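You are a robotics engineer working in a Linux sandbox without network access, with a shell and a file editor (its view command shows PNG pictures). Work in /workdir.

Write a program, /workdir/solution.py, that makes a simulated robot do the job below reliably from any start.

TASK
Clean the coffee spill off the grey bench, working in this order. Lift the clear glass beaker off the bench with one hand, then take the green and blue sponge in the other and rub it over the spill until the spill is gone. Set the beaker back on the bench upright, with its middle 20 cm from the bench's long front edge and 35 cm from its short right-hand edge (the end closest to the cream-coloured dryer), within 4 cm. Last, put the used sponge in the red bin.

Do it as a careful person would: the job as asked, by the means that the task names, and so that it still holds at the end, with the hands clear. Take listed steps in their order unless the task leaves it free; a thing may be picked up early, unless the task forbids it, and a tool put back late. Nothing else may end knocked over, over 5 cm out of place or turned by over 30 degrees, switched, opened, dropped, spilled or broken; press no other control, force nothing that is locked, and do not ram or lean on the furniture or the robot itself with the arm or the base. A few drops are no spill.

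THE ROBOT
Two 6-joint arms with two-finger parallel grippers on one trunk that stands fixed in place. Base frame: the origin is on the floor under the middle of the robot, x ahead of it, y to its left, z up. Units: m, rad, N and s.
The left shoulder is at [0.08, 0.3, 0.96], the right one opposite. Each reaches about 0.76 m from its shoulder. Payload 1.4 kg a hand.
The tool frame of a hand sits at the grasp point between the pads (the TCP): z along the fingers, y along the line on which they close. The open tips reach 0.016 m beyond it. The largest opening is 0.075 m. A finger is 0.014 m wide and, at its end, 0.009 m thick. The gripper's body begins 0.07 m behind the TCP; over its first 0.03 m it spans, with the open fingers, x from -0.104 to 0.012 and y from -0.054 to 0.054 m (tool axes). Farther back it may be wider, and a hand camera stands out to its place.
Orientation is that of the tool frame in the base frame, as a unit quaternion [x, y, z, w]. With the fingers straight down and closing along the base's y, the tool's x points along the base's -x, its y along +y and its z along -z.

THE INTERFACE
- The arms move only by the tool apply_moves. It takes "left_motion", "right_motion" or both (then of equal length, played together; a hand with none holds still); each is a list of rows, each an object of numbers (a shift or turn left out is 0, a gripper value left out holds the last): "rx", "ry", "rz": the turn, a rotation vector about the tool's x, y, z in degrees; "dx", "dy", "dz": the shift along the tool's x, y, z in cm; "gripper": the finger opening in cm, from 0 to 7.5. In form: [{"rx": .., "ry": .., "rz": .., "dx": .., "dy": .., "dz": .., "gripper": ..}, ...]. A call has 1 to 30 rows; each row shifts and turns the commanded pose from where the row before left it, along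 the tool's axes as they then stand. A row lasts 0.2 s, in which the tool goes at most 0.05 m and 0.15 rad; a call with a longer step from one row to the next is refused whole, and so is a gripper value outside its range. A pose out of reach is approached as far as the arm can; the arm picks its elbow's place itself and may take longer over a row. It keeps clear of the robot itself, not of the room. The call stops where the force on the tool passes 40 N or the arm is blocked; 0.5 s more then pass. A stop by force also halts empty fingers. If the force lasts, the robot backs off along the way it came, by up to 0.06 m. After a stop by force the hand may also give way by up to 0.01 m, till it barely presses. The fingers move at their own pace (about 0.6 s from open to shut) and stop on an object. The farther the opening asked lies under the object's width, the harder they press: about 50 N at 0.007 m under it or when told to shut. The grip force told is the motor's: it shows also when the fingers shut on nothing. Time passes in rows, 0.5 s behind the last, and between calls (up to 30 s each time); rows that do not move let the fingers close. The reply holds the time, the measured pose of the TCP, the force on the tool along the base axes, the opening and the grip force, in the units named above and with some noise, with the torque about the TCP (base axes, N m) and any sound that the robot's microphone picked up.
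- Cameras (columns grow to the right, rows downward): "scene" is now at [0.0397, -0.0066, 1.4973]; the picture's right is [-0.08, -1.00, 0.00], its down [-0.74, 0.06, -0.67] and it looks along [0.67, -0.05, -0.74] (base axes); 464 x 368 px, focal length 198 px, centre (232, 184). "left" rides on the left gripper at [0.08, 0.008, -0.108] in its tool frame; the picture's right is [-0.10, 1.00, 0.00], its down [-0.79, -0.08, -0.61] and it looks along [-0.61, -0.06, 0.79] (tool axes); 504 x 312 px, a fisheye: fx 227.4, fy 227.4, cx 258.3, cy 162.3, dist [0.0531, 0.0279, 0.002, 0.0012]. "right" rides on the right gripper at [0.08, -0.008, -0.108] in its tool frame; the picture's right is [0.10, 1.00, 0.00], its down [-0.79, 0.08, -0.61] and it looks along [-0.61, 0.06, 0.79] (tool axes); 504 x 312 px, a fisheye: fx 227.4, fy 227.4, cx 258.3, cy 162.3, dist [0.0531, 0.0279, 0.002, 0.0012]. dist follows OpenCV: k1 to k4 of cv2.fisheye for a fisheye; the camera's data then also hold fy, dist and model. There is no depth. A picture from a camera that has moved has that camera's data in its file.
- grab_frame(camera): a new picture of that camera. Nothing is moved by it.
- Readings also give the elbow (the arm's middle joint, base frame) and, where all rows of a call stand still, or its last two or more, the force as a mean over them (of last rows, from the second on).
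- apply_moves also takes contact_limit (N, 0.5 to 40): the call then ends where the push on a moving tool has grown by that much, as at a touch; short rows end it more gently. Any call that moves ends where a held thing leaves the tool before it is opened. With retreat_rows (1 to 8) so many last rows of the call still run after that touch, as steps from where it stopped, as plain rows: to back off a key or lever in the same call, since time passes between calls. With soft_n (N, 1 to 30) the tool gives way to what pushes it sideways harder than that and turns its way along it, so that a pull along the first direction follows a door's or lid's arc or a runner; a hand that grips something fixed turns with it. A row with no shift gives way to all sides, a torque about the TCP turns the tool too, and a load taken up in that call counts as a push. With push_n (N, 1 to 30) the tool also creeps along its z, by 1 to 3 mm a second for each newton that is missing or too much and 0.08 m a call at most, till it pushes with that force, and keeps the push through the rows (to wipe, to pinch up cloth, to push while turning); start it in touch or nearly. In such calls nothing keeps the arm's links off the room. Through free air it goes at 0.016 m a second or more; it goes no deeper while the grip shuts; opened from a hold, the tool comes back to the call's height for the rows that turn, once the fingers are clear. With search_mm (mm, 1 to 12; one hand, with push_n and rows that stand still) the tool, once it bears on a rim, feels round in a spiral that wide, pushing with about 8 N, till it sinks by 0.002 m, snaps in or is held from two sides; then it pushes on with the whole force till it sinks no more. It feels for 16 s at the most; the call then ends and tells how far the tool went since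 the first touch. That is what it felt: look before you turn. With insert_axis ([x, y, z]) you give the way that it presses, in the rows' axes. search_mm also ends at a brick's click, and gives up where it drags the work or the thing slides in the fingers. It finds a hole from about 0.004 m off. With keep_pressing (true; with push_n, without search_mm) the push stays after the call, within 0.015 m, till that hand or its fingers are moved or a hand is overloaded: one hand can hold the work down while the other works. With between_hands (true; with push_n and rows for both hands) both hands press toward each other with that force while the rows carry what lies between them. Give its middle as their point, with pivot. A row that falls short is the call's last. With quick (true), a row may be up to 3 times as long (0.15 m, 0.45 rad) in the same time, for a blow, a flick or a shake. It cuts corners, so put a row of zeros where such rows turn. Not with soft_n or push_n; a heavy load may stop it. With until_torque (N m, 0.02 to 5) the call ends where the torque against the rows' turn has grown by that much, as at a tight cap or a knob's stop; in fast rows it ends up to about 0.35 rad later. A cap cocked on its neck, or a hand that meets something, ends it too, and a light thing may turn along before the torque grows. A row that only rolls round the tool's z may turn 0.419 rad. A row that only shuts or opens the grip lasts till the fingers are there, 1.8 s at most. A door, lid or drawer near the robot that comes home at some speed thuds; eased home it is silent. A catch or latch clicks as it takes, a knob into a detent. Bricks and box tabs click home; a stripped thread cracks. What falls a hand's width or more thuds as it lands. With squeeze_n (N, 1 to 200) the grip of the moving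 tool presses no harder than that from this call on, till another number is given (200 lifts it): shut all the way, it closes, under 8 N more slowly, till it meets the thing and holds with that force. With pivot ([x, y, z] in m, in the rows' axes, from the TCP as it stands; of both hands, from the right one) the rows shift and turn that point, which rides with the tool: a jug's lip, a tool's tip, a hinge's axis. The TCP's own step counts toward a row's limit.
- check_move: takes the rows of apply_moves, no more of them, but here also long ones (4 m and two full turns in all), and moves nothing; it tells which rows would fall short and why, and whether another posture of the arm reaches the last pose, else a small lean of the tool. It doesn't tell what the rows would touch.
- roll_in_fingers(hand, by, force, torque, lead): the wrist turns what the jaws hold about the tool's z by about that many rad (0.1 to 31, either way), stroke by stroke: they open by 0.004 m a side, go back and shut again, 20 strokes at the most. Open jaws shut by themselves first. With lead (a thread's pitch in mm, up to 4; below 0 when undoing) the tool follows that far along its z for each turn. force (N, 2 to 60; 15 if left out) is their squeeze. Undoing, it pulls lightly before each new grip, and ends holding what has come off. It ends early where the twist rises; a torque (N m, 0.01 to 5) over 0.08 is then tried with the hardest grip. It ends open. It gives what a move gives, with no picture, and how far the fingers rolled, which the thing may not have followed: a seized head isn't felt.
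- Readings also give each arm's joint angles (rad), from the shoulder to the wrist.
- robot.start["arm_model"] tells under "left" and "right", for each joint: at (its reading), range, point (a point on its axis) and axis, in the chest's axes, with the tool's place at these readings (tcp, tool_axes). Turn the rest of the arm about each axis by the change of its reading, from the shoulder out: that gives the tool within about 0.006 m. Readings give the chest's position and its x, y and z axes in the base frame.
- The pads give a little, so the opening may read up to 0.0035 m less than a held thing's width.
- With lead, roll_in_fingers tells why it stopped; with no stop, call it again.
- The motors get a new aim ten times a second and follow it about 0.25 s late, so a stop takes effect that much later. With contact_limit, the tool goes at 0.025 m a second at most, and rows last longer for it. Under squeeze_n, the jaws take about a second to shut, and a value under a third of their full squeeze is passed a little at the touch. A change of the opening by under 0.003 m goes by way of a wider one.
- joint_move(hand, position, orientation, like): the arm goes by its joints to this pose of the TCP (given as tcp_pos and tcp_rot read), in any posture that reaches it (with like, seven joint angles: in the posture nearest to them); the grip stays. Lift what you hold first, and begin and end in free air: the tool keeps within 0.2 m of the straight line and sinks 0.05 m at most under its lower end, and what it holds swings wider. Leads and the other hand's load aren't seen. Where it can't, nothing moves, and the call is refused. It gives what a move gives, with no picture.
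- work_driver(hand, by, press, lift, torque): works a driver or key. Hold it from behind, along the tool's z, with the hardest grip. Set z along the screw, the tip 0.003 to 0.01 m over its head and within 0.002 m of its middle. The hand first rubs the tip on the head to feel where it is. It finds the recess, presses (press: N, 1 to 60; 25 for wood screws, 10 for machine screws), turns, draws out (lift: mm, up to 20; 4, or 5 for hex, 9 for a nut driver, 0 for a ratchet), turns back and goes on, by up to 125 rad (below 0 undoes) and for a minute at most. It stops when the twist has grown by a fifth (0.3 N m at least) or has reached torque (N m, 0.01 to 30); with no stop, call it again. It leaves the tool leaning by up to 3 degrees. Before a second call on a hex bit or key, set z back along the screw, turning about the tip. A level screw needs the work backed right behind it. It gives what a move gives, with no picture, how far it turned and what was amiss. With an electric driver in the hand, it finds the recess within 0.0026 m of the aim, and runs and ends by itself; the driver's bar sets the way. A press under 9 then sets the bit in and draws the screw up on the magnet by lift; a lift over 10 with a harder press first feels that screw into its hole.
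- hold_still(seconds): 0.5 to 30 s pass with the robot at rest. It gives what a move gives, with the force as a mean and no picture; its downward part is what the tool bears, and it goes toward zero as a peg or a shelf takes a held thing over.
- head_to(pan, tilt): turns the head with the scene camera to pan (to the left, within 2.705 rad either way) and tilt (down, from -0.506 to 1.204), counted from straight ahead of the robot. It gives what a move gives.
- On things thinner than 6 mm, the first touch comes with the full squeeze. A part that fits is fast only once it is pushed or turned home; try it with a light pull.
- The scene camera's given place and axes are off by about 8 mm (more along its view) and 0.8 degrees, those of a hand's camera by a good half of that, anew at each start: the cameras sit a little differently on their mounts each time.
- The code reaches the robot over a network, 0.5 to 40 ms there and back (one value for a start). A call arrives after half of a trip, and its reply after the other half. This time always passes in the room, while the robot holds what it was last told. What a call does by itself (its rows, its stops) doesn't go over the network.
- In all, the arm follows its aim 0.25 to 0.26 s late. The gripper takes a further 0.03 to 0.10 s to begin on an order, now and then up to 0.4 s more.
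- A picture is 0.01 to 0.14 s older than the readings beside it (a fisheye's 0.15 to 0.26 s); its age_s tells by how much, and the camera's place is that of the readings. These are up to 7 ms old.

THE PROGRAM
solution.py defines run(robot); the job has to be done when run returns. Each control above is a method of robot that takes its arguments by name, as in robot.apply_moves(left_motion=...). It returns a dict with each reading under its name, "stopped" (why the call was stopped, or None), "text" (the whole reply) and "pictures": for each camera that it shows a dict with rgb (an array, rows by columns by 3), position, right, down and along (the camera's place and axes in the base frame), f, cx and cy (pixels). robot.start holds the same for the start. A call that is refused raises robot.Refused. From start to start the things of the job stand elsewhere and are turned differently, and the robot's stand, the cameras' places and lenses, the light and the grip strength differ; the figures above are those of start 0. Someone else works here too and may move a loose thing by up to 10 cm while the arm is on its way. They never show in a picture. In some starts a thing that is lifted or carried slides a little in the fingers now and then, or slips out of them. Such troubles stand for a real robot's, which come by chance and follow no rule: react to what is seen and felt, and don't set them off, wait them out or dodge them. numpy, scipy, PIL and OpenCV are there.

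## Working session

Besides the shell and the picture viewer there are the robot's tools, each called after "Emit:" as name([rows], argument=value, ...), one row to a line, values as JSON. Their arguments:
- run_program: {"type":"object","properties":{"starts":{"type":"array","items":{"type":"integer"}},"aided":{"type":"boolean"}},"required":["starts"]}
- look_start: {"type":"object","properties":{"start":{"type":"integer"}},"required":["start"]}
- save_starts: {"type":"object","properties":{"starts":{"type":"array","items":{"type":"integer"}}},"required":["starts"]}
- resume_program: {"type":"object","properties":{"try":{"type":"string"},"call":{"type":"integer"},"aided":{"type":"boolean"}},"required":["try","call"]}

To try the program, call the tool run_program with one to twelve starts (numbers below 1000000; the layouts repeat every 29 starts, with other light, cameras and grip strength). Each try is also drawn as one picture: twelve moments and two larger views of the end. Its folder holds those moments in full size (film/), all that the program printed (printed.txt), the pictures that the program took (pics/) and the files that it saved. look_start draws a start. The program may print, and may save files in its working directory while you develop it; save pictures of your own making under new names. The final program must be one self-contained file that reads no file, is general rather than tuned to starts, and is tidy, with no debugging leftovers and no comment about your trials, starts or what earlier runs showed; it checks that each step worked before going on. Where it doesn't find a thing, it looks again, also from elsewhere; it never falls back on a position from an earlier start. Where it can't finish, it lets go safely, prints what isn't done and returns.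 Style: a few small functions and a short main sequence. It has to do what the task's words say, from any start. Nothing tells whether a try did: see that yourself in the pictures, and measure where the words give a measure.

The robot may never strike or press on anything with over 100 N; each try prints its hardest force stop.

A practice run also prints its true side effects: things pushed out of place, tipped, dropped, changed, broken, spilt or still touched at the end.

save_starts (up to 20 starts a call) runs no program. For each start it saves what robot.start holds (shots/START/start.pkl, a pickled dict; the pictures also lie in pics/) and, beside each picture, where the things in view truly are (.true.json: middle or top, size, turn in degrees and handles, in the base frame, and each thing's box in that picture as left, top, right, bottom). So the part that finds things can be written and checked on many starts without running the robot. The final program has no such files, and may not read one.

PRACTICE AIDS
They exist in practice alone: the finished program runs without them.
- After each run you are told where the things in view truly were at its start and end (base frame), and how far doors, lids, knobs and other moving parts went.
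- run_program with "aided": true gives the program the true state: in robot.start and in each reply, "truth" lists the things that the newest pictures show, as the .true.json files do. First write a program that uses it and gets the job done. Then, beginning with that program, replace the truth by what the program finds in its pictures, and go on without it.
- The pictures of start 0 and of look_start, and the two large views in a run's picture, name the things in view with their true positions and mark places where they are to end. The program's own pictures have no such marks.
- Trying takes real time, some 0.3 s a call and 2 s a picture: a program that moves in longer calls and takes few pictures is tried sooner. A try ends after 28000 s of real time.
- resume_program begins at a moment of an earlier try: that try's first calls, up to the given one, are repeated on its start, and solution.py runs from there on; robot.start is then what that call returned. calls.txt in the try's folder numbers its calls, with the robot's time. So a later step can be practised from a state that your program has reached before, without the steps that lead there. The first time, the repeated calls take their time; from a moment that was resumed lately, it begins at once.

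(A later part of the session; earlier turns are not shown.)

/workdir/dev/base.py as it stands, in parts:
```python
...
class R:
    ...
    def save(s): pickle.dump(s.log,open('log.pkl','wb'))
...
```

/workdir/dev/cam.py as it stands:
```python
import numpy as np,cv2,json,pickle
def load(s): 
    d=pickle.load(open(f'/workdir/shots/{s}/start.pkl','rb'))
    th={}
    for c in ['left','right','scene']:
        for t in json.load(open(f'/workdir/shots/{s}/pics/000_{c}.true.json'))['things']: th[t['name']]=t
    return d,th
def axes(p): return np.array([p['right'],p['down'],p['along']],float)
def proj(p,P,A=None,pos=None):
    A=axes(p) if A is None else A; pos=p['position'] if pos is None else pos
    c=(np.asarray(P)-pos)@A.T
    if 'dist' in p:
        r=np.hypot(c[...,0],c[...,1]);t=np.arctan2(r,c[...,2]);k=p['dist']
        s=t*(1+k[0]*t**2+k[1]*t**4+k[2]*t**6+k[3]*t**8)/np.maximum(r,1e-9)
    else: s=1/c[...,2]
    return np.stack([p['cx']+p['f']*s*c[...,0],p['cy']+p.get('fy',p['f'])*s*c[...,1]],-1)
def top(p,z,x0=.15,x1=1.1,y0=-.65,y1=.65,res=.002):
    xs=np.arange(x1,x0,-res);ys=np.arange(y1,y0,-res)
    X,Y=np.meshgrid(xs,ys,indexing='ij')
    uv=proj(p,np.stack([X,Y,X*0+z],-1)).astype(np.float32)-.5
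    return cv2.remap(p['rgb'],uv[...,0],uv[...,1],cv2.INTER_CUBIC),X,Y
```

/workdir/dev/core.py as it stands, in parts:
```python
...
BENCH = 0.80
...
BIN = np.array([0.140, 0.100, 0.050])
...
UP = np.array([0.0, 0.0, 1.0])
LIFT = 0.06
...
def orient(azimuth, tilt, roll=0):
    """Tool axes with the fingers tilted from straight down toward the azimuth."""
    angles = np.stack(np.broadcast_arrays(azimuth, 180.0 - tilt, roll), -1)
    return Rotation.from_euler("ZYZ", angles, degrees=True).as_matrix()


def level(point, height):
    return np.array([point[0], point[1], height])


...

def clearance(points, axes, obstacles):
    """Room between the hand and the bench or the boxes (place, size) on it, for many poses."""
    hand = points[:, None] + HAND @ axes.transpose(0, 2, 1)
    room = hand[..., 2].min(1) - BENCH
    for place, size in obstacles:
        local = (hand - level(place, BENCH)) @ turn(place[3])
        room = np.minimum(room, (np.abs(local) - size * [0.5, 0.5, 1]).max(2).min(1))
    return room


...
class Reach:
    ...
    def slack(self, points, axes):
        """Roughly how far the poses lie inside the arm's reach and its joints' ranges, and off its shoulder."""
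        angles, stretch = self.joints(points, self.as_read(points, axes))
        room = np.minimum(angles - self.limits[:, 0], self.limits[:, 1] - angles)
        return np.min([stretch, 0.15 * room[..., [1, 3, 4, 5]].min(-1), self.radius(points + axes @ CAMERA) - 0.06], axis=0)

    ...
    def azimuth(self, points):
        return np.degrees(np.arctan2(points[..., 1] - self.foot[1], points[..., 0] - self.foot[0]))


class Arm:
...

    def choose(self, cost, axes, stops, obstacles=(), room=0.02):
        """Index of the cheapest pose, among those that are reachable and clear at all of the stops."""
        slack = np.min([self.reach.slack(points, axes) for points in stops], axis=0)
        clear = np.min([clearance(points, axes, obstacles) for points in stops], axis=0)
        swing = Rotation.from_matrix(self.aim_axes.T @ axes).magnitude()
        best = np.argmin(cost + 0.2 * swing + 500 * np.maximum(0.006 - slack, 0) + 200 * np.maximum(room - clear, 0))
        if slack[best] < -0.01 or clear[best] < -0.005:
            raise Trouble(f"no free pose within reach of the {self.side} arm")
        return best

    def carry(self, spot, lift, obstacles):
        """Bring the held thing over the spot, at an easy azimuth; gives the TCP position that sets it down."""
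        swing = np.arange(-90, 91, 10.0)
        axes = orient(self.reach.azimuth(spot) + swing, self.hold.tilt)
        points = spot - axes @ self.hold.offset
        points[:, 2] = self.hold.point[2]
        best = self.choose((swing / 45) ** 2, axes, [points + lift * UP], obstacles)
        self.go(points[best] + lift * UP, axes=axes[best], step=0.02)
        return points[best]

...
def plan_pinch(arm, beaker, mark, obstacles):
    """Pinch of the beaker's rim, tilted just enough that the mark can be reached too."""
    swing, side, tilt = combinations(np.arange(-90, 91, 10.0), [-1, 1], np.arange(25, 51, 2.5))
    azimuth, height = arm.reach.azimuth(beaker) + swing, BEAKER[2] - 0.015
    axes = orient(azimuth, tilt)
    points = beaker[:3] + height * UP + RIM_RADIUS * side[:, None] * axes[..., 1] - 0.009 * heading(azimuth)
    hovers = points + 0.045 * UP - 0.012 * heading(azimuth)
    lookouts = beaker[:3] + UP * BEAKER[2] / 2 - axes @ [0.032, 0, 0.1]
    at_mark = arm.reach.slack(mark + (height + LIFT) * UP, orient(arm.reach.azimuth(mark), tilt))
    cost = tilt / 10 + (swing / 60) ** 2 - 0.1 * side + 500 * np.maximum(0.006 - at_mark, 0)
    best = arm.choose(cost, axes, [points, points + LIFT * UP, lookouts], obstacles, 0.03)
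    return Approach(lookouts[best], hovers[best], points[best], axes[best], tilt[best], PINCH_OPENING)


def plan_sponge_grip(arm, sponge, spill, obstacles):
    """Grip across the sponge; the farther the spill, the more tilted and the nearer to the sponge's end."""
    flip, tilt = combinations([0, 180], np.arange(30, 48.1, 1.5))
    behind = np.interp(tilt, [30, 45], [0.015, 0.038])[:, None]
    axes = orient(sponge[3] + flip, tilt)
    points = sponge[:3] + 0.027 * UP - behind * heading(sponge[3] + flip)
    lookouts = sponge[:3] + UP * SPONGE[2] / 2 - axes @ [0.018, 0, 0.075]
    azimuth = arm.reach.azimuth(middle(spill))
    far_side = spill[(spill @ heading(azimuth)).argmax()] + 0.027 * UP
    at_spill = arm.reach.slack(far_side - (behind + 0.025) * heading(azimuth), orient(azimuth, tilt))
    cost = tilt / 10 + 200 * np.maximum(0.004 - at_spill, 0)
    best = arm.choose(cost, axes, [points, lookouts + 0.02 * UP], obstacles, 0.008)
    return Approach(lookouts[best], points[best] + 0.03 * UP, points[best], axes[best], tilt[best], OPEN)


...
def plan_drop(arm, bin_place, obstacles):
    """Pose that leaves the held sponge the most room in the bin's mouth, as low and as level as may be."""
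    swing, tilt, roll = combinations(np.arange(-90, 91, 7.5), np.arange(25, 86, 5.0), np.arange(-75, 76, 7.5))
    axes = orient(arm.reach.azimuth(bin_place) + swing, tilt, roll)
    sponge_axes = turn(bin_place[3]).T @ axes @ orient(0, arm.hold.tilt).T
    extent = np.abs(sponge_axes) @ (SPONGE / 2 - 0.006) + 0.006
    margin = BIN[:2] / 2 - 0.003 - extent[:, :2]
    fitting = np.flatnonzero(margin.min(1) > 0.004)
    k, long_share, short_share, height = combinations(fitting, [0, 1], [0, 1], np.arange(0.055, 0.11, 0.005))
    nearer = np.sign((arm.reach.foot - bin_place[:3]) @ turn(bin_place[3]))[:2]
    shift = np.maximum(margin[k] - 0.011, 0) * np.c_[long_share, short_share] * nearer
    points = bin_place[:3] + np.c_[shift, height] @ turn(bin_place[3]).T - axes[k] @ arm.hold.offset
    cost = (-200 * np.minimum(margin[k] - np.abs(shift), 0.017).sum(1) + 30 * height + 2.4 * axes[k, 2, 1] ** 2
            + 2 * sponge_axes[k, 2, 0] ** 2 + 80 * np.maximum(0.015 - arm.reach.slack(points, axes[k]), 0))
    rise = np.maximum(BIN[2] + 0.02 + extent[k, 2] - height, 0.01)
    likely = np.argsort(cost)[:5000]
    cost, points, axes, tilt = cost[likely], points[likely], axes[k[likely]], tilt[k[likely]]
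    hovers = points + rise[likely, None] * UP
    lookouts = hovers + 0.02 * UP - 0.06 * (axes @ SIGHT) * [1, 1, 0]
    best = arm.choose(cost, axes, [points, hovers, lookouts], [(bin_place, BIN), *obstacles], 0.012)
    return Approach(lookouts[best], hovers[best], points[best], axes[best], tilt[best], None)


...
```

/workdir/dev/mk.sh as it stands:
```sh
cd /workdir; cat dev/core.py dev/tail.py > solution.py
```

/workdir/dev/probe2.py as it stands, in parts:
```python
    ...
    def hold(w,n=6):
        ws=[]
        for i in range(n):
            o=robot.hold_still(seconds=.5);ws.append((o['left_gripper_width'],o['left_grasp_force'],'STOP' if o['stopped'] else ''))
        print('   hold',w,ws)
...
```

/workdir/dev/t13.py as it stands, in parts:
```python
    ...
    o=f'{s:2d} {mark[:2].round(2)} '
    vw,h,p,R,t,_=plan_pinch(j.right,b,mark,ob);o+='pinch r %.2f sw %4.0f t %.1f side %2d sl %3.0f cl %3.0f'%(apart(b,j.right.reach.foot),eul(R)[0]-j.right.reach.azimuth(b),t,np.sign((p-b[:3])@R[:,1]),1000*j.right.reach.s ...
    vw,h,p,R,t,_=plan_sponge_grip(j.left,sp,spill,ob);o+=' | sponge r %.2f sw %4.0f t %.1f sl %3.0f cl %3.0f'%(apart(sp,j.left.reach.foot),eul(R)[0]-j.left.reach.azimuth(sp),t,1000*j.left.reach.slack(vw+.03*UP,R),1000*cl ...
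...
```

```bash
cd /workdir && cut -c1-220 runs/018_start11/printed.txt | grep -v "^ *find_bottle" | sed -n 30,330p | grep -v "wipe>rub" | cut -c1-170 | head -130
```

```text
 19 t 35.6 wipe>carry>go r n10 tcp [ 0.492  -0.2659  0.9433] err [-4.  2. -3.] w 0.0131 g 23.9 F [-9.1, -0.9, -3.4] 
 20 take_sponge>search>views grab_frame {'camera': 'scene'}
        TRUE lab beaker [0.496, -0.295, 0.903] -86.0 2 ('held', array([  4., -29., -40.]), 'read-true', array([ 2., -5.,  9.]))
       find_sponge [  0.4398   0.0088   0.8    -31.1034]
       plan_sponge_grip [0.4261 0.0303 0.827 ] az -31 tilt 36.0 roll 0 slack 0.155
 21 t 42.9 take_sponge>close_in>go l n30 tcp [0.4102 0.0546 0.9322] err [-11.  22.   2.] w 0.0747 g 0.1 F [1.1, -0.6, 1.4] 
 22 t 44.2 take_sponge>close_in>go l n4 tcp [0.418  0.0361 0.9293] err [-4.  3. -1.] w 0.0747 g 0.0 F [-2.5, 1.8, 0.1] 
 23 t 45.8 take_sponge>close_in>go l n5 tcp [0.4223 0.0323 0.8935] err [ 1. -1.  6.] w 0.0747 g 0.0 F [0.5, -0.7, 2.4] 
 25 take_sponge>close_in>look grab_frame {'camera': 'left'}
       find_lean [-4.3 -3.4 -1.1]
       find_sponge [  0.4592   0.0285   0.7911 -33.464 ]
       plan_sponge_grip [0.4333 0.0456 0.8181] az -33 tilt 40.5 roll 0 slack 0.157
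 26 t 49.1 take_sponge>close_in>go l n6 tcp [0.4326 0.0444 0.8527] err [-1. -1.  5.] w 0.0747 g 0.1 F [-3.0, 1.3, 1.5] 
 28 take_sponge>close_in>look grab_frame {'camera': 'left'}
        TRUE lab beaker [0.497, -0.295, 0.904] -86.0 2 ('held', array([  4., -29., -40.]), 'read-true', array([ 2., -5.,  8.]))
       find_lean [-4.5 -3.9 -1.1]
       find_sponge [  0.4613   0.0299   0.7889 147.0688]
 29 t 53.0 take>settle>go l n8 tcp [0.4359 0.0455 0.8166] err [-0. -3.  5.] w 0.0747 g 0.1 F [-2.6, 0.4, 3.3] 
 30 t 55.5 take_sponge>take>set_jaws l n3 tcp [0.4362 0.0459 0.8157] err [ 0. -2.  4.] w 0.0508 g 3.7 F [-0.8, -0.3, 1.9] 
 31 t 58.4 wipe>take_sponge>go l n12 tcp [0.4335 0.0487 0.9006] err [-3.  0. -9.] w 0.0476 g 3.9 F [-0.3, 0.6, -2.2] 
 32 t 60.9 wipe>look_for_stains>go l n10 tcp [ 0.5211 -0.0147  0.8952] err [-2. -1.  1.] w 0.0476 g 3.9 F [-7.2, 5.3, -1.4] 
 34 wipe>look_for_stains>look grab_frame {'camera': 'left'}
        TRUE lab beaker [0.497, -0.296, 0.904] -86.0 2 ('held', array([  4., -29., -40.]), 'read-true', array([ 2., -5.,  9.]))
        TRUE sponge [0.542, -0.043, 0.896] None None ('held', array([ 21., -28.,   1.]), 'read-true', array([ 5., 11., -9.]))
       find_lean [-4.2 -3.9 -1.1]
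       find_stains 1392 [ 0.5836 -0.0291] [0.082 0.094]
 48 t 93.4 wipe>look_for_stains>go l n9 tcp [ 0.5383 -0.0008  0.884 ] err [ -3.   2. -10.] w 0.0476 g 3.3 F [9.8, -5.7, 0.4] 
 50 wipe>look_for_stains>look grab_frame {'camera': 'left'}
        TRUE lab beaker [0.498, -0.297, 0.904] -86.0 2 ('held', array([  5., -30., -40.]), 'read-true', array([ 2., -4.,  9.]))
        TRUE sponge [0.562, -0.024, 0.882] None None ('held', array([ 24., -23.,  -2.]), 'read-true', array([ 2.,  7., -7.]))
       find_lean [-4.  -3.8 -0.9]
       find_stains 0  
 64 t125.9 wipe>look_for_stains>go l n9 tcp [ 0.5394 -0.001   0.885 ] err [-2.  2. -9.] w 0.0476 g 3.7 F [8.5, -5.5, -0.9] 
 66 wipe>look_for_stains>look grab_frame {'camera': 'left'}
        TRUE lab beaker [0.499, -0.297, 0.903] -86.0 2 ('held', array([  5., -30., -41.]), 'read-true', array([ 1., -4.,  9.]))
        TRUE sponge [0.563, -0.026, 0.884] None None ('held', array([ 24., -25.,  -1.]), 'read-true', array([ 2.,  9., -8.]))
       find_lean [-4.3 -4.  -0.3]
       find_stains 0  
 67 t133.6 clear_left_hand>carry>go l n30 tcp [0.4776 0.4385 0.8993] err [ -0. -11.  -1.] w 0.0476 g 3.5 F [-4.9, -2.5, -1.3] 
 68 t134.7 clear_left_hand>carry>go l n3 tcp [0.4756 0.4478 0.9001] err [-2. -2. -1.] w 0.0476 g 4.1 F [-7.4, -2.9, -2.3] 
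 69 t138.7 set_beaker>carry>go r n17 tcp [ 0.5434 -0.0748  0.9449] err [-1. -3. -1.] w 0.0124 g 21.8 F [-6.9, -3.6, -3.3] 
 70 t140.6 set_beaker>put_down>go r n7 tcp [ 0.5431 -0.0733  0.9015] err [-2. -2. -5.] w 0.0124 g 22.0 F [5.1, 2.0, 0.1] 
 71 t141.9 set_beaker>put_down>go r n4 tcp [ 0.5433 -0.0731  0.9017] err [-3. -3. -4.] w 0.0124 g 22.2 F [-5.0, -2.6, -2.6] 
 72 t144.4 set_beaker>put_down>go r n10 tcp [ 0.5482 -0.0701  0.8879] err [ 2. -0. 14.] w 0.0127 g 21.7 F [4.0, 2.0, 5.8] 
 73 t145.8 put_down>release>set_jaws r n3 tcp [ 0.5471 -0.0696  0.8826] err [1. 0. 9.] w 0.0396 g 0.0 F [-0.1, -1.2, 1.7] 
 74 t148.5 set_beaker>put_down>go r n11 tcp [ 0.5423 -0.0723  0.9686] err [-0. -1.  5.] w 0.0396 g 0.1 F [-9.1, -2.9, -3.3] 
 75 t153.8 set_beaker>park>go r n24 tcp [ 0.2014 -0.5765  0.9796] err [ 1.  3. -0.] w 0.0750 g 0.0 F [-2.5, 5.1, -3.1] 
 76 set_beaker>search>views grab_frame {'camera': 'scene'}
        TRUE lab beaker [0.573, -0.095, 0.847] -44.0 0
        TRUE sponge [0.504, 0.466, 0.897] None None ('held', array([28., 18., -4.]), 'read-true', array([ 0., -7., -7.]))
       find_beaker [ 0.552 -0.102  0.8    0.   ]
 77 bin_sponge>search>views grab_frame {'camera': 'scene'}
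       find_bin [ 0.7523  0.2028  0.8    80.6249]
       find_bin [ 0.7523  0.2028  0.8    80.6249]
       plan_drop [0.7425 0.185  0.9068] az 30 tilt 75.0 roll -67 slack 0.022
 78 t160.0 bin_sponge>close_in>go l n21 tcp [0.7153 0.1319 0.9384] err [-2.  1.  2.] w 0.0476 g 4.0 F [-7.4, 4.0, -1.0] 
 80 bin_sponge>close_in>look grab_frame {'camera': 'left'}
        TRUE sponge [0.726, 0.165, 0.953] None None ('held', array([11., 33., 14.]), 'read-true', array([  6.,  -6., -16.]))
       find_lean [-2.6 -4.9 -1.4]
       find_bin [ 0.7996  0.2207  0.7809 77.4569]
bin_sponge: no free pose within reach of the left arm
 82 t164.8 persist>back_off>go l n4 tcp [0.7157 0.1316 0.9389] err [-1.  1.  0.] w 0.0476 g 3.7 F [-6.0, 3.5, 0.0] 
 83 persist>back_off>renew_aim joint_move {'hand': 'left', 'position': [np.float64(0.7169222905116749), np.float64(0.13089414451397424), np.float64(0.9386)], 'orientation
 84 t167.9 back_off>release>set_jaws r n3 tcp [ 0.2012 -0.5777  0.9799] err [ 1.  2. -0.] w 0.0401 g 0.0 F [-0.4, 1.9, -1.6] 
 85 t169.4 back_off>park>go r n4 tcp [ 0.2011 -0.5778  0.98  ] err [1. 2. 0.] w 0.0748 g 0.1 F [-1.5, 2.9, -1.1] 
 86 persist>back_off>renew_aim joint_move {'hand': 'right', 'position': [np.float64(0.2), np.float64(-0.58), np.float64(0.98)], 'orientation': [np.float64(0.4987462911057
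 87 t176.6 clear_left_hand>carry>go l n30 tcp [0.4751 0.4471 0.8945] err [-3. -2. -6.] w 0.0476 g 3.8 F [0.6, 0.5, -1.4] 
 88 bin_sponge>search>views grab_frame {'camera': 'scene'}
        TRUE sponge [0.503, 0.465, 0.89] None None ('held', array([28., 18., -4.]), 'read-true', array([-0., -7., -7.]))
       find_bin [ 0.7528  0.2033  0.8    80.6204]
       find_bin [ 0.7528  0.2033  0.8    80.6204]
       plan_drop [0.743  0.1854 0.9068] az 30 tilt 75.0 roll -67 slack 0.020
 89 t182.5 bin_sponge>close_in>go l n21 tcp [0.716  0.1339 0.9384] err [-1.  3.  2.] w 0.0476 g 4.1 F [-10.3, 4.6, -0.2] 
 91 bin_sponge>close_in>look grab_frame {'camera': 'left'}
        TRUE sponge [0.726, 0.168, 0.952] None None ('held', array([10., 34., 13.]), 'read-true', array([  7.,  -7., -15.]))
       find_lean [-2.6 -4.6 -1.4]
       find_bin [ 0.799   0.2213  0.7806 77.4181]
bin_sponge: no free pose within reach of the left arm
 93 t187.3 persist>back_off>go l n4 tcp [0.7162 0.1334 0.9394] err [-1.  2.  1.] w 0.0476 g 3.4 F [-6.0, 3.5, 0.6] 
 94 persist>back_off>renew_aim joint_move {'hand': 'left', 'position': [np.float64(0.7174618417238064), np.float64(0.13128817674763932), np.float64(0.9387)], 'orientation
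 95 t190.4 back_off>release>set_jaws r n3 tcp [ 0.2    -0.579   0.9803] err [0. 1. 0.] w 0.0399 g 0.0 F [0.1, 0.7, -1.1] 
 96 t191.9 back_off>park>go r n4 tcp [ 0.2001 -0.579   0.9803] err [0. 1. 0.] w 0.0749 g 0.1 F [0.2, 1.9, -0.7] 
 97 persist>back_off>renew_aim joint_move {'hand': 'right', 'position': [np.float64(0.2), np.float64(-0.58), np.float64(0.98)], 'orientation': [np.float64(0.4987462911057
 98 t199.2 clear_left_hand>carry>go l n30 tcp [0.4755 0.4478 0.8941] err [-2. -2. -7.] w 0.0476 g 3.4 F [0.8, -0.8, -2.5] 
 99 bin_sponge>search>views grab_frame {'camera': 'scene'}
        TRUE sponge [0.504, 0.465, 0.89] None None ('held', array([29., 17., -4.]), 'read-true', array([-1., -7., -7.]))
       find_bin [ 0.7523  0.2028  0.8    80.6249]
       find_bin [ 0.7523  0.2028  0.8    80.6249]
       plan_drop [0.7425 0.185  0.9068] az 30 tilt 75.0 roll -67 slack 0.021
100 t204.9 bin_sponge>close_in>go l n21 tcp [0.7162 0.1326 0.9395] err [-1.  2.  3.] w 0.0476 g 3.9 F [-7.2, 3.3, 0.2] 
102 bin_sponge>close_in>look grab_frame {'camera': 'left'}
        TRUE sponge [0.726, 0.167, 0.953] None None ('held', array([10., 34., 13.]), 'read-true', array([  7.,  -8., -15.]))
       find_lean [-2.6 -4.6 -1.4]
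       find_bin [ 0.7988  0.2208  0.7811 77.5036]
bin_sponge: no free pose within reach of the left arm
104 t209.7 persist>back_off>go l n4 tcp [0.7169 0.1319 0.9406] err [-0.  1.  1.] w 0.0476 g 3.8 F [-5.7, 4.2, -1.2] 
105 persist>back_off>renew_aim joint_move {'hand': 'left', 'position': [np.float64(0.7169222905116749), np.float64(0.13089414451397424), np.float64(0.9396)], 'orientation
106 t212.8 back_off>release>set_jaws r n3 tcp [ 0.2002 -0.5794  0.9808] err [0. 1. 1.] w 0.0399 g 0.2 F [0.7, 0.3, 0.5] 
107 t214.3 back_off>park>go r n4 tcp [ 0.2003 -0.5794  0.9808] err [0. 1. 1.] w 0.0749 g 0.1 F [0.9, 0.1, 0.6] 
108 persist>back_off>renew_aim joint_move {'hand': 'right', 'position': [np.float64(0.2), np.float64(-0.58), np.float64(0.98)], 'orientation': [np.float64(0.4987462911057
109 t221.6 clear_left_hand>carry>go l n30 tcp [0.4756 0.4475 0.896 ] err [-2. -2. -5.] w 0.0476 g 3.5 F [0.2, -0.1, -1.5] 
110 bin_sponge>search>views grab_frame {'camera': 'scene'}
        TRUE sponge [0.504, 0.465, 0.892] None None ('held', array([28., 18., -4.]), 'read-true', array([-1., -7., -7.]))
       find_bin [ 0.7525  0.2029  0.8    80.7879]
       find_bin [ 0.7525  0.2029  0.8    80.7879]
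       plan_drop [0.7427 0.185  0.9068] az 30 tilt 75.0 roll -67 slack 0.021
111 t227.5 bin_sponge>close_in>go l n21 tcp [0.7164 0.1323 0.9384] err [-1.  1.  2.] w 0.0476 g 3.8 F [-6.6, 3.5, -0.3] 
113 bin_sponge>close_in>look grab_frame {'camera': 'left'}
        TRUE sponge [0.726, 0.167, 0.952] None None ('held', array([10., 35., 13.]), 'read-true', array([  7.,  -8., -15.]))
       find_lean [-2.6 -4.6 -1.4]
       find_bin [ 0.799   0.2209  0.7808 77.4514]
bin_sponge: no free pose within reach of the left arm
115 t232.4 persist>back_off>go l n4 tcp [0.7167 0.1322 0.9389] err [-0.  1.  0.] w 0.0476 g 4.1 F [-6.2, 2.8, 0.1] 
116 persist>back_off>renew_aim joint_move {'hand': 'left', 'position': [np.float64(0.7171491518760817), np.float64(0.13090181790893266), np.float64(0.9385)], 'orientation
117 t236.0 back_off>release>set_jaws r n3 tcp [ 0.2003 -0.5798  0.9807] err [0. 0. 1.] w 0.0397 g 0.0 F [-0.2, -0.3, 1.2] 
118 t237.5 back_off>park>go r n4 tcp [ 0.2005 -0.5797  0.9807] err [1. 0. 1.] w 0.0749 g 0.0 F [0.8, -0.1, -0.4] 
119 persist>back_off>renew_aim joint_move {'hand': 'right', 'position': [np.float64(0.2), np.float64(-0.58), np.float64(0.98)], 'orientation': [np.float64(0.4987462911057
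120 t244.8 clear_left_hand>carry>go l n30 tcp [0.4757 0.4462 0.8936] err [-2. -3. -7.] w 0.0476 g 3.5 F [-1.7, -1.0, -2.3] 
121 bin_sponge>search>views grab_frame {'camera': 'scene'}
        TRUE sponge [0.504, 0.464, 0.889] None None ('held', array([28., 18., -5.]), 'read-true', array([-1., -7., -7.]))
       find_bin [ 0.7525  0.2029  0.8    80.7897]
       find_bin [ 0.7525  0.2029  0.8    80.7897]
       plan_drop [0.7427 0.1851 0.9068] az 30 tilt 75.0 roll -67 slack 0.021
122 t250.6 bin_sponge>close_in>go l n21 tcp [0.7155 0.1327 0.9393] err [-2.  2.  3.] w 0.0476 g 3.8 F [-6.7, 3.5, 0.0] 
124 bin_sponge>close_in>look grab_frame {'camera': 'left'}
        TRUE sponge [0.726, 0.167, 0.953] None None ('held', array([10., 34., 14.]), 'read-true', array([  7.,  -8., -15.]))
       find_lean [-2.3 -4.9 -2. ]
       find_bin [ 0.7999  0.2203  0.7817 76.791 ]
       plan_drop [0.7778 0.1979 0.8904] az 16 tilt 75.0 roll -75 slack 0.013
125 t254.3 bin_sponge>close_in>go l n6 tcp [0.7405 0.1486 0.9279] err [-1. -2.  8.] w 0.0476 g 4.0 F [0.4, -1.8, 0.9] 
```

```bash
cd /workdir && for s in 1 4 16 25; do echo == $s; grep -E "find_stains|^[a-z]" runs/018_start$s/printed.txt | cut -c1-150; done
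```

```text
== 1
       find_stains 1320 [0.3722 0.0285] [0.076 0.09 ]
       find_stains 0  
       find_stains 0  
shift [-0.002  0.008  0.     0.   ] mounts [array([-0.0017,  0.0008, -0.0012]), array([-0.0041,  0.0034,  0.0041])] lean [ 0.2594 -3.471   0.2865] [ 4
== 4
       find_stains 1509 [ 0.5734 -0.1449] [0.076 0.1  ]
       find_stains 0  
       find_stains 0  
shift [-0.007 -0.01   0.     0.   ] mounts [array([ 0.0027, -0.0017, -0.0082]), array([-0.0094, -0.0011,  0.0054])] lean [0.3133 0.9028 0.573 ] [-1.00
== 16
       find_stains 1556 [ 0.5758 -0.1472] [0.082 0.102]
       find_stains 0  
       find_stains 0  
shift [-0.012  0.002  0.     0.   ] mounts [array([-0.0021, -0.0032,  0.0032]), array([-0.0041, -0.0006,  0.0019])] lean [ 2.0999  1.915  -2.5783] [-1
== 25
wipe: the right hand's camera does not show what it went for
       find_stains 1397 [0.5769 0.0609] [0.082 0.096]
       find_stains 0  
       find_stains 0  
shift [-0.018 -0.003  0.     0.   ] mounts [array([ 0.0013, -0.0009, -0.0016]), array([0.0012, 0.0009, 0.0034])] lean [-1.7494 -2.0211 -0.8594] [-4.27
```

```bash
cd /workdir && sed -n 1,75p runs/018_start25/printed.txt | cut -c1-170; ls runs/018_start25/pics | head -20
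```

```text
  1 run>persist>survey head_to {'pan': 0, 'tilt': 0.9}
  2 t  3.4 park>rise>go l n8 tcp [0.3961 0.2995 0.9438] err [-1.  0. -6.] w 0.0752 g 0.0 F [0.4, -1.1, -2.0] 
  3 t  7.1 survey>park>go l n16 tcp [0.1997 0.5773 0.9806] err [-0. -3.  1.] w 0.0752 g 0.1 F [-1.9, -3.3, -1.8] 
  4 t  9.3 park>rise>go r n8 tcp [ 0.3039 -0.3009  0.9458] err [-1. -0. -4.] w 0.0752 g 0.1 F [0.6, -0.2, -3.1] 
  5 t 13.0 survey>park>go r n16 tcp [ 0.1994 -0.5771  0.9799] err [-1.  3. -0.] w 0.0752 g 0.2 F [-0.9, 3.5, 0.4] 
  6 survey>search>views grab_frame {'camera': 'scene'}
        TRUE lab beaker [0.42, -0.224, 0.847] 124.0 0
        TRUE sponge [0.427, 0.235, 0.816] None None
        TRUE reject bin [0.596, 0.292, 0.825] 84.0 0
       find_spill 192 [0.5939 0.0559] [0.0804 0.092 ]
       find_bin [  0.6071   0.2895   0.8    175.4897]
       find_bottle [ 0.7835 -0.2408  0.8     0.    ]
  7 survey>search>views grab_frame {'camera': 'scene'}
       find_mark [0.5959 0.0039 0.8   ]
  8 lift_beaker>search>views grab_frame {'camera': 'scene'}
       find_beaker [ 0.436 -0.224  0.8    0.   ]
       plan_pinch [ 0.4262 -0.1907  0.879 ] az 1 tilt 47.5 roll 0 slack 0.192
  9 t 20.1 lift_beaker>close_in>go r n23 tcp [ 0.3809 -0.226   0.9359] err [-3. -1. -2.] w 0.0752 g 0.0 F [-1.1, -0.9, -0.5] 
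 11 lift_beaker>close_in>look grab_frame {'camera': 'right'}
       find_lean [-3.4 -2.9  2.3]
       find_beaker [ 0.406 -0.224  0.798  0.   ]
       plan_pinch [ 0.3956 -0.1909  0.877 ] az 2 tilt 47.5 roll 0 slack 0.167
 12 t 23.9 lift_beaker>close_in>go r n6 tcp [ 0.3806 -0.1933  0.9189] err [-3. -2. -3.] w 0.0400 g 0.0 F [-3.3, -1.1, -1.5] 
 14 lift_beaker>close_in>look grab_frame {'camera': 'right'}
       find_lean [-3.2 -2.9  2.6]
       find_beaker [ 0.416 -0.224  0.794  0.   ]
       plan_pinch [ 0.4002 -0.1931  0.873 ] az 12 tilt 47.5 roll -0 slack 0.164
 15 t 27.3 lift_beaker>close_in>go r n6 tcp [ 0.3887 -0.1943  0.9189] err [0. 1. 1.] w 0.0400 g 0.1 F [-0.7, 1.5, -0.1] 
 17 lift_beaker>close_in>look grab_frame {'camera': 'right'}
       find_lean [-3.5 -3.7  2.6]
       find_beaker None
wipe: the right hand's camera does not show what it went for
 19 t 31.6 back_off>release>set_jaws l n3 tcp [0.1993 0.5783 0.9813] err [-1. -2.  1.] w 0.0752 g 0.1 F [-0.1, -1.2, -0.6] 
 20 t 32.9 back_off>park>go l n4 tcp [0.1993 0.5783 0.9813] err [-1. -2.  1.] w 0.0752 g 0.1 F [-0.7, -3.4, -1.0] 
 21 persist>back_off>renew_aim joint_move {'hand': 'left', 'position': [np.float64(0.2), np.float64(0.58), np.float64(0.98)], 'orientation': [np.float64(-0.52093217161457
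 22 t 34.8 back_off>release>set_jaws r n3 tcp [ 0.3886 -0.1945  0.9188] err [0. 1. 1.] w 0.0400 g 0.0 F [1.1, 1.1, -0.1] 
 23 t 36.6 park>rise>go r n6 tcp [ 0.3873 -0.1955  0.9452] err [-1.  0. -5.] w 0.0400 g 0.0 F [-1.0, 0.7, -3.8] 
 24 t 40.9 back_off>park>go r n19 tcp [ 0.2013 -0.5771  0.9806] err [1. 3. 1.] w 0.0748 g 0.1 F [-1.4, 4.1, -1.9] 
 25 persist>back_off>renew_aim joint_move {'hand': 'right', 'position': [np.float64(0.2), np.float64(-0.58), np.float64(0.98)], 'orientation': [np.float64(0.5451614566059
 26 lift_beaker>search>views grab_frame {'camera': 'scene'}
       find_beaker [ 0.436 -0.222  0.8    0.   ]
       plan_pinch [ 0.426  -0.1888  0.879 ] az 2 tilt 50.0 roll 0 slack 0.196
 27 t 47.5 lift_beaker>close_in>go r n23 tcp [ 0.3774 -0.225   0.9349] err [-3. -1. -1.] w 0.0748 g 0.1 F [-1.6, -2.2, 0.0] 
 29 lift_beaker>close_in>look grab_frame {'camera': 'right'}
       find_lean [-3.5 -3.1  2.9]
       find_beaker [ 0.408 -0.223  0.798  0.   ]
       plan_pinch [ 0.3976 -0.1899  0.877 ] az 2 tilt 47.5 roll 0 slack 0.169
 30 t 51.1 lift_beaker>close_in>go r n6 tcp [ 0.382  -0.1923  0.9194] err [-4. -2. -3.] w 0.0403 g 0.0 F [-3.9, -2.9, -1.5] 
 32 lift_beaker>close_in>look grab_frame {'camera': 'right'}
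       find_lean [-3.5 -2.9  2.6]
       find_beaker [ 0.417 -0.224  0.794  0.   ]
       plan_pinch [ 0.4068 -0.1908  0.873 ] az 2 tilt 47.5 roll -0 slack 0.178
 33 t 54.2 lift_beaker>close_in>go r n4 tcp [ 0.3915 -0.1915  0.9162] err [-3. -0. -2.] w 0.0403 g 0.0 F [-2.6, -0.8, -0.7] 
 35 lift_beaker>close_in>look grab_frame {'camera': 'right'}
       find_lean [-3.5 -3.1  3.2]
       find_beaker [ 0.418 -0.225  0.794  0.   ]
 36 t 58.3 take>settle>go r n10 tcp [ 0.4129 -0.19    0.8792] err [2. 2. 4.] w 0.0403 g 0.0 F [-0.8, 1.2, 2.5] 
 37 t 59.7 take>settle>go r n4 tcp [ 0.4141 -0.19    0.8781] err [7. 3. 8.] w 0.0403 g 0.1 F [1.7, 0.7, 2.0] 
 38 t 61.0 take>settle>go r n4 tcp [ 0.4092 -0.1915  0.8724] err [6. 3. 6.] w 0.0403 g 0.1 F [4.9, 2.0, -0.6] 
 39 t 64.0 lift_beaker>take>set_jaws r n3 tcp [ 0.4081 -0.1928  0.8709] err [5. 1. 4.] w 0.0107 g 21.7 F [2.6, 0.8, 0.8] 
 40 t 66.8 wipe>lift_beaker>go r n11 tcp [ 0.3986 -0.1967  0.926 ] err [ -5.  -3. -11.] w 0.0101 g 28.7 F [3.6, 2.3, -1.6] 
 41 t 69.2 wipe>carry>go r n9 tcp [ 0.4848 -0.1799  0.9251] err [-8. -1. -6.] w 0.0100 g 28.3 F [-4.6, -1.0, 0.0] 
 42 take_sponge>search>views grab_frame {'camera': 'scene'}
        TRUE lab beaker [0.486, -0.21, 0.904] 119.0 5 ('held', array([  1., -30., -21.]), 'read-true', array([13., -0., -9.]))
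       find_sponge [  0.4402   0.2305   0.8    113.6723]
       plan_sponge_grip [0.4162 0.2412 0.827 ] az -66 tilt 30.0 roll 0 slack 0.152
 43 t 75.9 take_sponge>close_in>go l n28 tcp [0.4125 0.2504 0.9311] err [-1.  3.  1.] w 0.0752 g 0.0 F [-2.7, -0.4, -0.7] 
 44 t 77.5 take_sponge>close_in>go l n5 tcp [0.4147 0.249  0.8943] err [1. 1. 4.] w 0.0752 g 0.1 F [-0.8, 0.4, 1.8] 
 46 take_sponge>close_in>look grab_frame {'camera': 'left'}
        TRUE lab beaker [0.486, -0.21, 0.904] 119.0 4 ('held', array([  1., -30., -22.]), 'read-true', array([14., -0., -8.]))
       find_lean [-2.  -2.   1.1]
       find_sponge [  0.4256   0.2391   0.8013 113.7317]
       plan_sponge_grip [0.4187 0.2549 0.8283] az -66 tilt 31.5 roll 0 slack 0.143
 47 t 81.1 take_sponge>close_in>go l n6 tcp [0.4192 0.2545 0.8617] err [ 1. -0.  3.] w 0.0752 g 0.1 F [-0.2, -0.9, 0.4] 
 49 take_sponge>close_in>look grab_frame {'camera': 'left'}
000_left.json
000_left.png
000_right.json
000_right.png
000_scene.json
000_scene.png
008_scene.json
008_scene.png
009_scene.json
009_scene.png
010_scene.json
010_scene.png
014_right.json
014_right.png
017_right.json
017_right.png
021_right.json
021_right.png
032_scene.json
032_scene.png
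```

```bash
cd /workdir && cat dev/mont.py; ls runs/018_start25/pics | grep right.png; python3 -c "
from PIL import Image
import glob
fs=sorted(glob.glob('runs/018_start25/pics/*right.png'))[1:7]
ims=[Image.open(f).resize((756,468)) for f in fs]
M=Image.new('RGB',(756*2,468*3))
for i,m in enumerate(ims): M.paste(m,(756*(i%2),468*(i//2)))
M.save('v/m.png')"
```

```text
import sys,cv2,numpy as np
def mont(ims,cols,scale=1):
    h=max(i.shape[0] for i in ims);w=max(i.shape[1] for i in ims)
    rows=(len(ims)+cols-1)//cols
    o=np.zeros((rows*h,cols*w,3),np.uint8)
    for k,i in enumerate(ims):
        o[k//cols*h:k//cols*h+i.shape[0],k%cols*w:k%cols*w+i.shape[1]]=i
    return cv2.resize(o,None,fx=scale,fy=scale,interpolation=cv2.INTER_CUBIC) if scale!=1 else o
if __name__=='__main__':
    out=sys.argv[1];cols=int(sys.argv[2]);sc=float(sys.argv[3])
    ims=[]
    for f in sys.argv[4:]:
        i=cv2.imread(f); cv2.putText(i,f[-34:],(3,12),0,0.4,(0,255,255),1); ims.append(i)
    cv2.imwrite(out,mont(ims,cols,sc))
000_right.png
014_right.png
017_right.png
021_right.png
036_right.png
039_right.png
043_right.png
```

View /workdir/v/m.png

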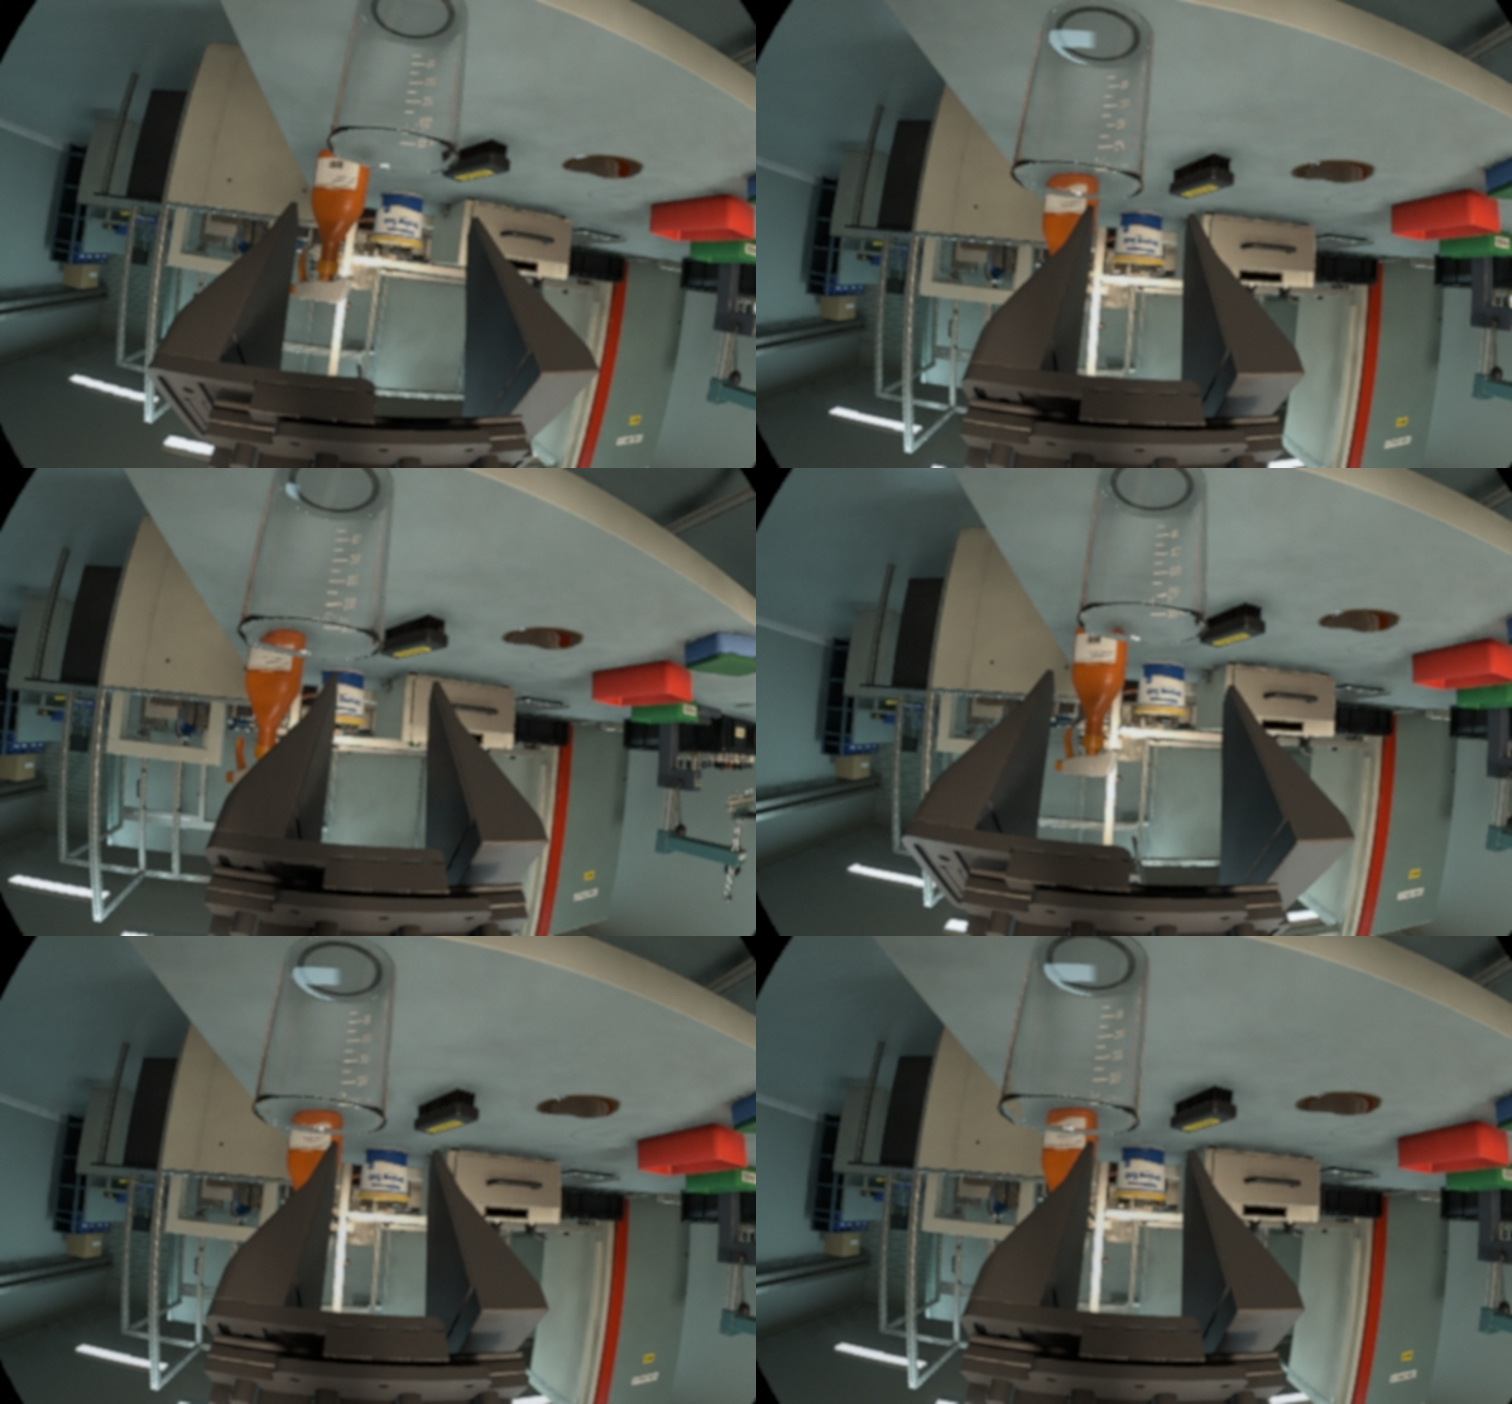

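```bash
cd /workdir && python3 - <<'E'
p='dev/core.py';s=open(p).read()
def rep(a,b):
    global s
    assert s.count(a)==1,(a,s.count(a));s=s.replace(a,b)
rep('''def clearance(points, axes, obstacles):''','''def clearance(points, axes, bench, obstacles):''')
rep('''room = hand[..., 2].min(1) - BENCH''','''room = hand[..., 2].min(1) - bench''')
rep('''(hand - level(place, BENCH))''','''(hand - level(place, bench))''')
rep('''def choose(self, cost, axes, stops, obstacles=(), room=0.02):''','''def choose(self, cost, axes, stops, bench, obstacles, room=0.02):''')
rep('''clearance(points, axes, obstacles) for''','''clearance(points, axes, bench, obstacles) for''')
rep('''axes, [points + lift * UP], obstacles)''','''axes, [points + lift / 2 * UP], self.hold.bench, obstacles)''')
rep('''[points, points + LIFT * UP, lookouts], obstacles, 0.03)''','''[points, hovers, lookouts], beaker[2], obstacles, 0.03)''')
rep('''[points, lookouts + 0.02 * UP], obstacles, 0.008)''','''[points, lookouts + 0.02 * UP], sponge[2], obstacles, 0.008)''')
rep('''[points, hovers, lookouts], [(bin_place, BIN), *obstacles], 0.012)''','''[points, hovers, lookouts], bin_place[2], [(bin_place, BIN), *obstacles], 0.012)''')
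rep('''np.arange(25, 51, 2.5))''','''np.arange(25, 43, 2.5))''')
rep('''axes @ [0.032, 0, 0.1]''','''axes @ [0.025, 0, 0.1]''')
rep('''    at_mark = arm.reach.slack(mark + (height + LIFT) * UP, orient(arm.reach.azimuth(mark), tilt))
    cost = tilt / 10 + (swing / 60) ** 2 - 0.1 * side + 500 * np.maximum(0.006 - at_mark, 0)''',
'''    at_mark = arm.reach.slack(mark + (height + LIFT / 2) * UP, orient(arm.reach.azimuth(mark), tilt))
    cost = tilt / 10 + (swing / 60) ** 2 - 0.1 * side + 500 * np.maximum(-at_mark, 0)''')
open(p,'w').write(s)
p='dev/t13.py';s=open(p).read();s=s.replace('R[None],ob)','R[None],.8,ob)');open(p,'w').write(s)
E
python3 dev/t13.py | cut -c1-130; sed -n '/def carry/,/def take/p' dev/core.py
```

```text
 0 [ 0.58 -0.1 ] pinch r 0.36 sw  -10 t 30.0 side  1 sl 138 cl  63 | sponge r 0.39 sw   41 t 39.0 sl 149 cl  12 | drop r 0.65 sw  
 1 [ 0.38 -0.05] pinch r 0.22 sw  -10 t 25.0 side  1 sl  53 cl  63 | sponge r 0.26 sw   96 t 30.0 sl  15 cl  11 | drop r 0.46 sw  
 2 [ 0.5  -0.03] pinch r 0.35 sw  -10 t 25.0 side  1 sl 122 cl  63 | sponge r 0.37 sw  -11 t 30.0 sl 152 cl  11 | drop r 0.58 sw  
 3 [ 0.58 -0.01] pinch r 0.42 sw  -10 t 37.5 side  1 sl 143 cl  64 | sponge r 0.40 sw  -44 t 30.0 sl 119 cl  11 | drop r 0.59 sw  
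 4 [ 0.58 -0.19] pinch r 0.49 sw  -10 t 25.0 side  1 sl  32 cl  63 | sponge r 0.42 sw  -69 t 48.0 sl  76 cl  13 | drop r 0.68 sw  
 5 [ 0.54 -0.15] pinch r 0.36 sw  -10 t 25.0 side  1 sl 121 cl  63 | sponge r 0.48 sw  -21 t 37.5 sl 121 cl  12 | drop r 0.65 sw  
 6 [ 0.43 -0.11] pinch r 0.30 sw  -10 t 25.0 side  1 sl 121 cl  63 | sponge r 0.35 sw   50 t 30.0 sl 112 cl  11 | drop r 0.62 sw  
 7 [ 0.54 -0.15] pinch r 0.38 sw  -10 t 25.0 side  1 sl 119 cl  63 | sponge r 0.38 sw   97 t 37.5 sl   5 cl  12 | drop r 0.66 sw  
 8 [ 0.52 -0.05] pinch r 0.38 sw  -10 t 25.0 side  1 sl 120 cl  63 | sponge r 0.39 sw    8 t 30.0 sl 152 cl  11 | drop r 0.64 sw  
 9 [ 0.46 -0.01] pinch r 0.55 sw    0 t 27.5 side  1 sl  -5 cl  63 | sponge r 0.37 sw   64 t 30.0 sl  89 cl  11 | drop r 0.62 sw  
10 [ 0.58 -0.09] pinch r 0.36 sw  -10 t 30.0 side  1 sl 138 cl  63 | sponge r 0.51 sw   47 t 37.5 sl  51 cl  12 | drop r 0.69 sw  
11 [ 0.55 -0.11] pinch r 0.35 sw  -10 t 25.0 side  1 sl 122 cl  63 | sponge r 0.49 sw    2 t 34.5 sl 112 cl  12 | drop r 0.73 sw  
12 [ 0.58 -0.12] pinch r 0.35 sw  -10 t 30.0 side  1 sl 138 cl  63 | sponge r 0.48 sw  -53 t 40.5 sl  79 cl  12 | drop r 0.71 sw  
13 [0.49 0.01] pinch r 0.41 sw  -10 t 25.0 side  1 sl 101 cl  63 | sponge r 0.35 sw   18 t 30.0 sl 148 cl  11 | drop r 0.63 sw   4
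14 [ 0.47 -0.03] pinch r 0.40 sw  -10 t 25.0 side  1 sl 115 cl  63 | sponge r 0.42 sw    6 t 30.0 sl 140 cl  11 | drop r 0.58 sw  
44 [ 0.47 -0.04] pinch r 0.32 sw  -10 t 25.0 side  1 sl 122 cl  63 | sponge r 0.34 sw   33 t 30.0 sl 136 cl  11 | drop r 0.57 sw  
16 [ 0.59 -0.2 ] pinch r 0.37 sw  -10 t 25.0 side  1 sl 120 cl  63 | sponge r 0.43 sw   28 t 48.0 sl 156 cl  13 | drop r 0.59 sw  
17 [0.57 0.01] pinch r 0.49 sw  -10 t 37.5 side  1 sl  87 cl  64 | sponge r 0.38 sw  -46 t 30.0 sl 118 cl  11 | drop r 0.74 sw   2
18 [ 0.59 -0.09] pinch r 0.50 sw  -10 t 32.5 side  1 sl  59 cl  63 | sponge r 0.45 sw  -51 t 39.0 sl 102 cl  12 | drop r 0.66 sw  
19 [ 0.57 -0.1 ] pinch r 0.58 sw  -30 t 35.0 side -1 sl   9 cl  31 | sponge r 0.37 sw   11 t 37.5 sl 157 cl  12 | drop r 0.62 sw  
20 [ 0.58 -0.09] pinch r 0.42 sw  -10 t 30.0 side  1 sl 117 cl  63 | sponge r 0.39 sw   51 t 37.5 sl 123 cl  12 | drop r 0.62 sw  
21 [ 0.44 -0.04] pinch r 0.31 sw  -10 t 25.0 side  1 sl 122 cl  63 | sponge r 0.30 sw  -47 t 30.0 sl 115 cl  11 | drop r 0.60 sw  
22 [ 0.53 -0.14] pinch r 0.35 sw  -10 t 25.0 side  1 sl 122 cl  63 | sponge r 0.50 sw  -58 t 34.5 sl  36 cl  12 | drop r 0.63 sw  
23 [ 0.47 -0.1 ] pinch r 0.43 sw    0 t 25.0 side  1 sl  94 cl  41 | sponge r 0.33 sw  -68 t 30.0 sl  83 cl  11 | drop r 0.50 sw  
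24 [0.54 0.06] pinch r 0.35 sw  -10 t 37.5 side  1 sl 163 cl  64 | sponge r 0.35 sw   41 t 30.0 sl 126 cl  11 | drop r 0.56 sw  -3
25 [ 0.59 -0.  ] pinch r 0.37 sw  -10 t 40.0 side  1 sl 174 cl  64 | sponge r 0.37 sw  -56 t 31.5 sl 104 cl  11 | drop r 0.54 sw  
26 [ 0.53 -0.04] pinch r 0.34 sw  -10 t 27.5 side  1 sl 130 cl  63 | sponge r 0.43 sw    9 t 30.0 sl 132 cl  11 | drop r 0.69 sw  
27 [ 0.42 -0.06] pinch r 0.35 sw  -10 t 25.0 side  1 sl 122 cl  63 | sponge r 0.38 sw   86 t 30.0 sl  46 cl  11 | drop r 0.53 sw  
28 [0.43 0.01] pinch r 0.33 sw  -10 t 25.0 side  1 sl 122 cl  63 | sponge r 0.43 sw   38 t 30.0 sl 109 cl  11 | drop r 0.45 sw  -1
    def carry(self, spot, lift, obstacles):
        """Bring the held thing over the spot, at an easy azimuth; gives the TCP position that sets it down."""
        swing = np.arange(-90, 91, 10.0)
        axes = orient(self.reach.azimuth(spot) + swing, self.hold.tilt)
        points = spot - axes @ self.hold.offset
        points[:, 2] = self.hold.point[2]
        best = self.choose((swing / 45) ** 2, axes, [points + lift / 2 * UP], self.hold.bench, obstacles)
        self.go(points[best] + lift * UP, axes=axes[best], step=0.02)
        return points[best]

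    def take(self, approach, place, size, squeeze):
```

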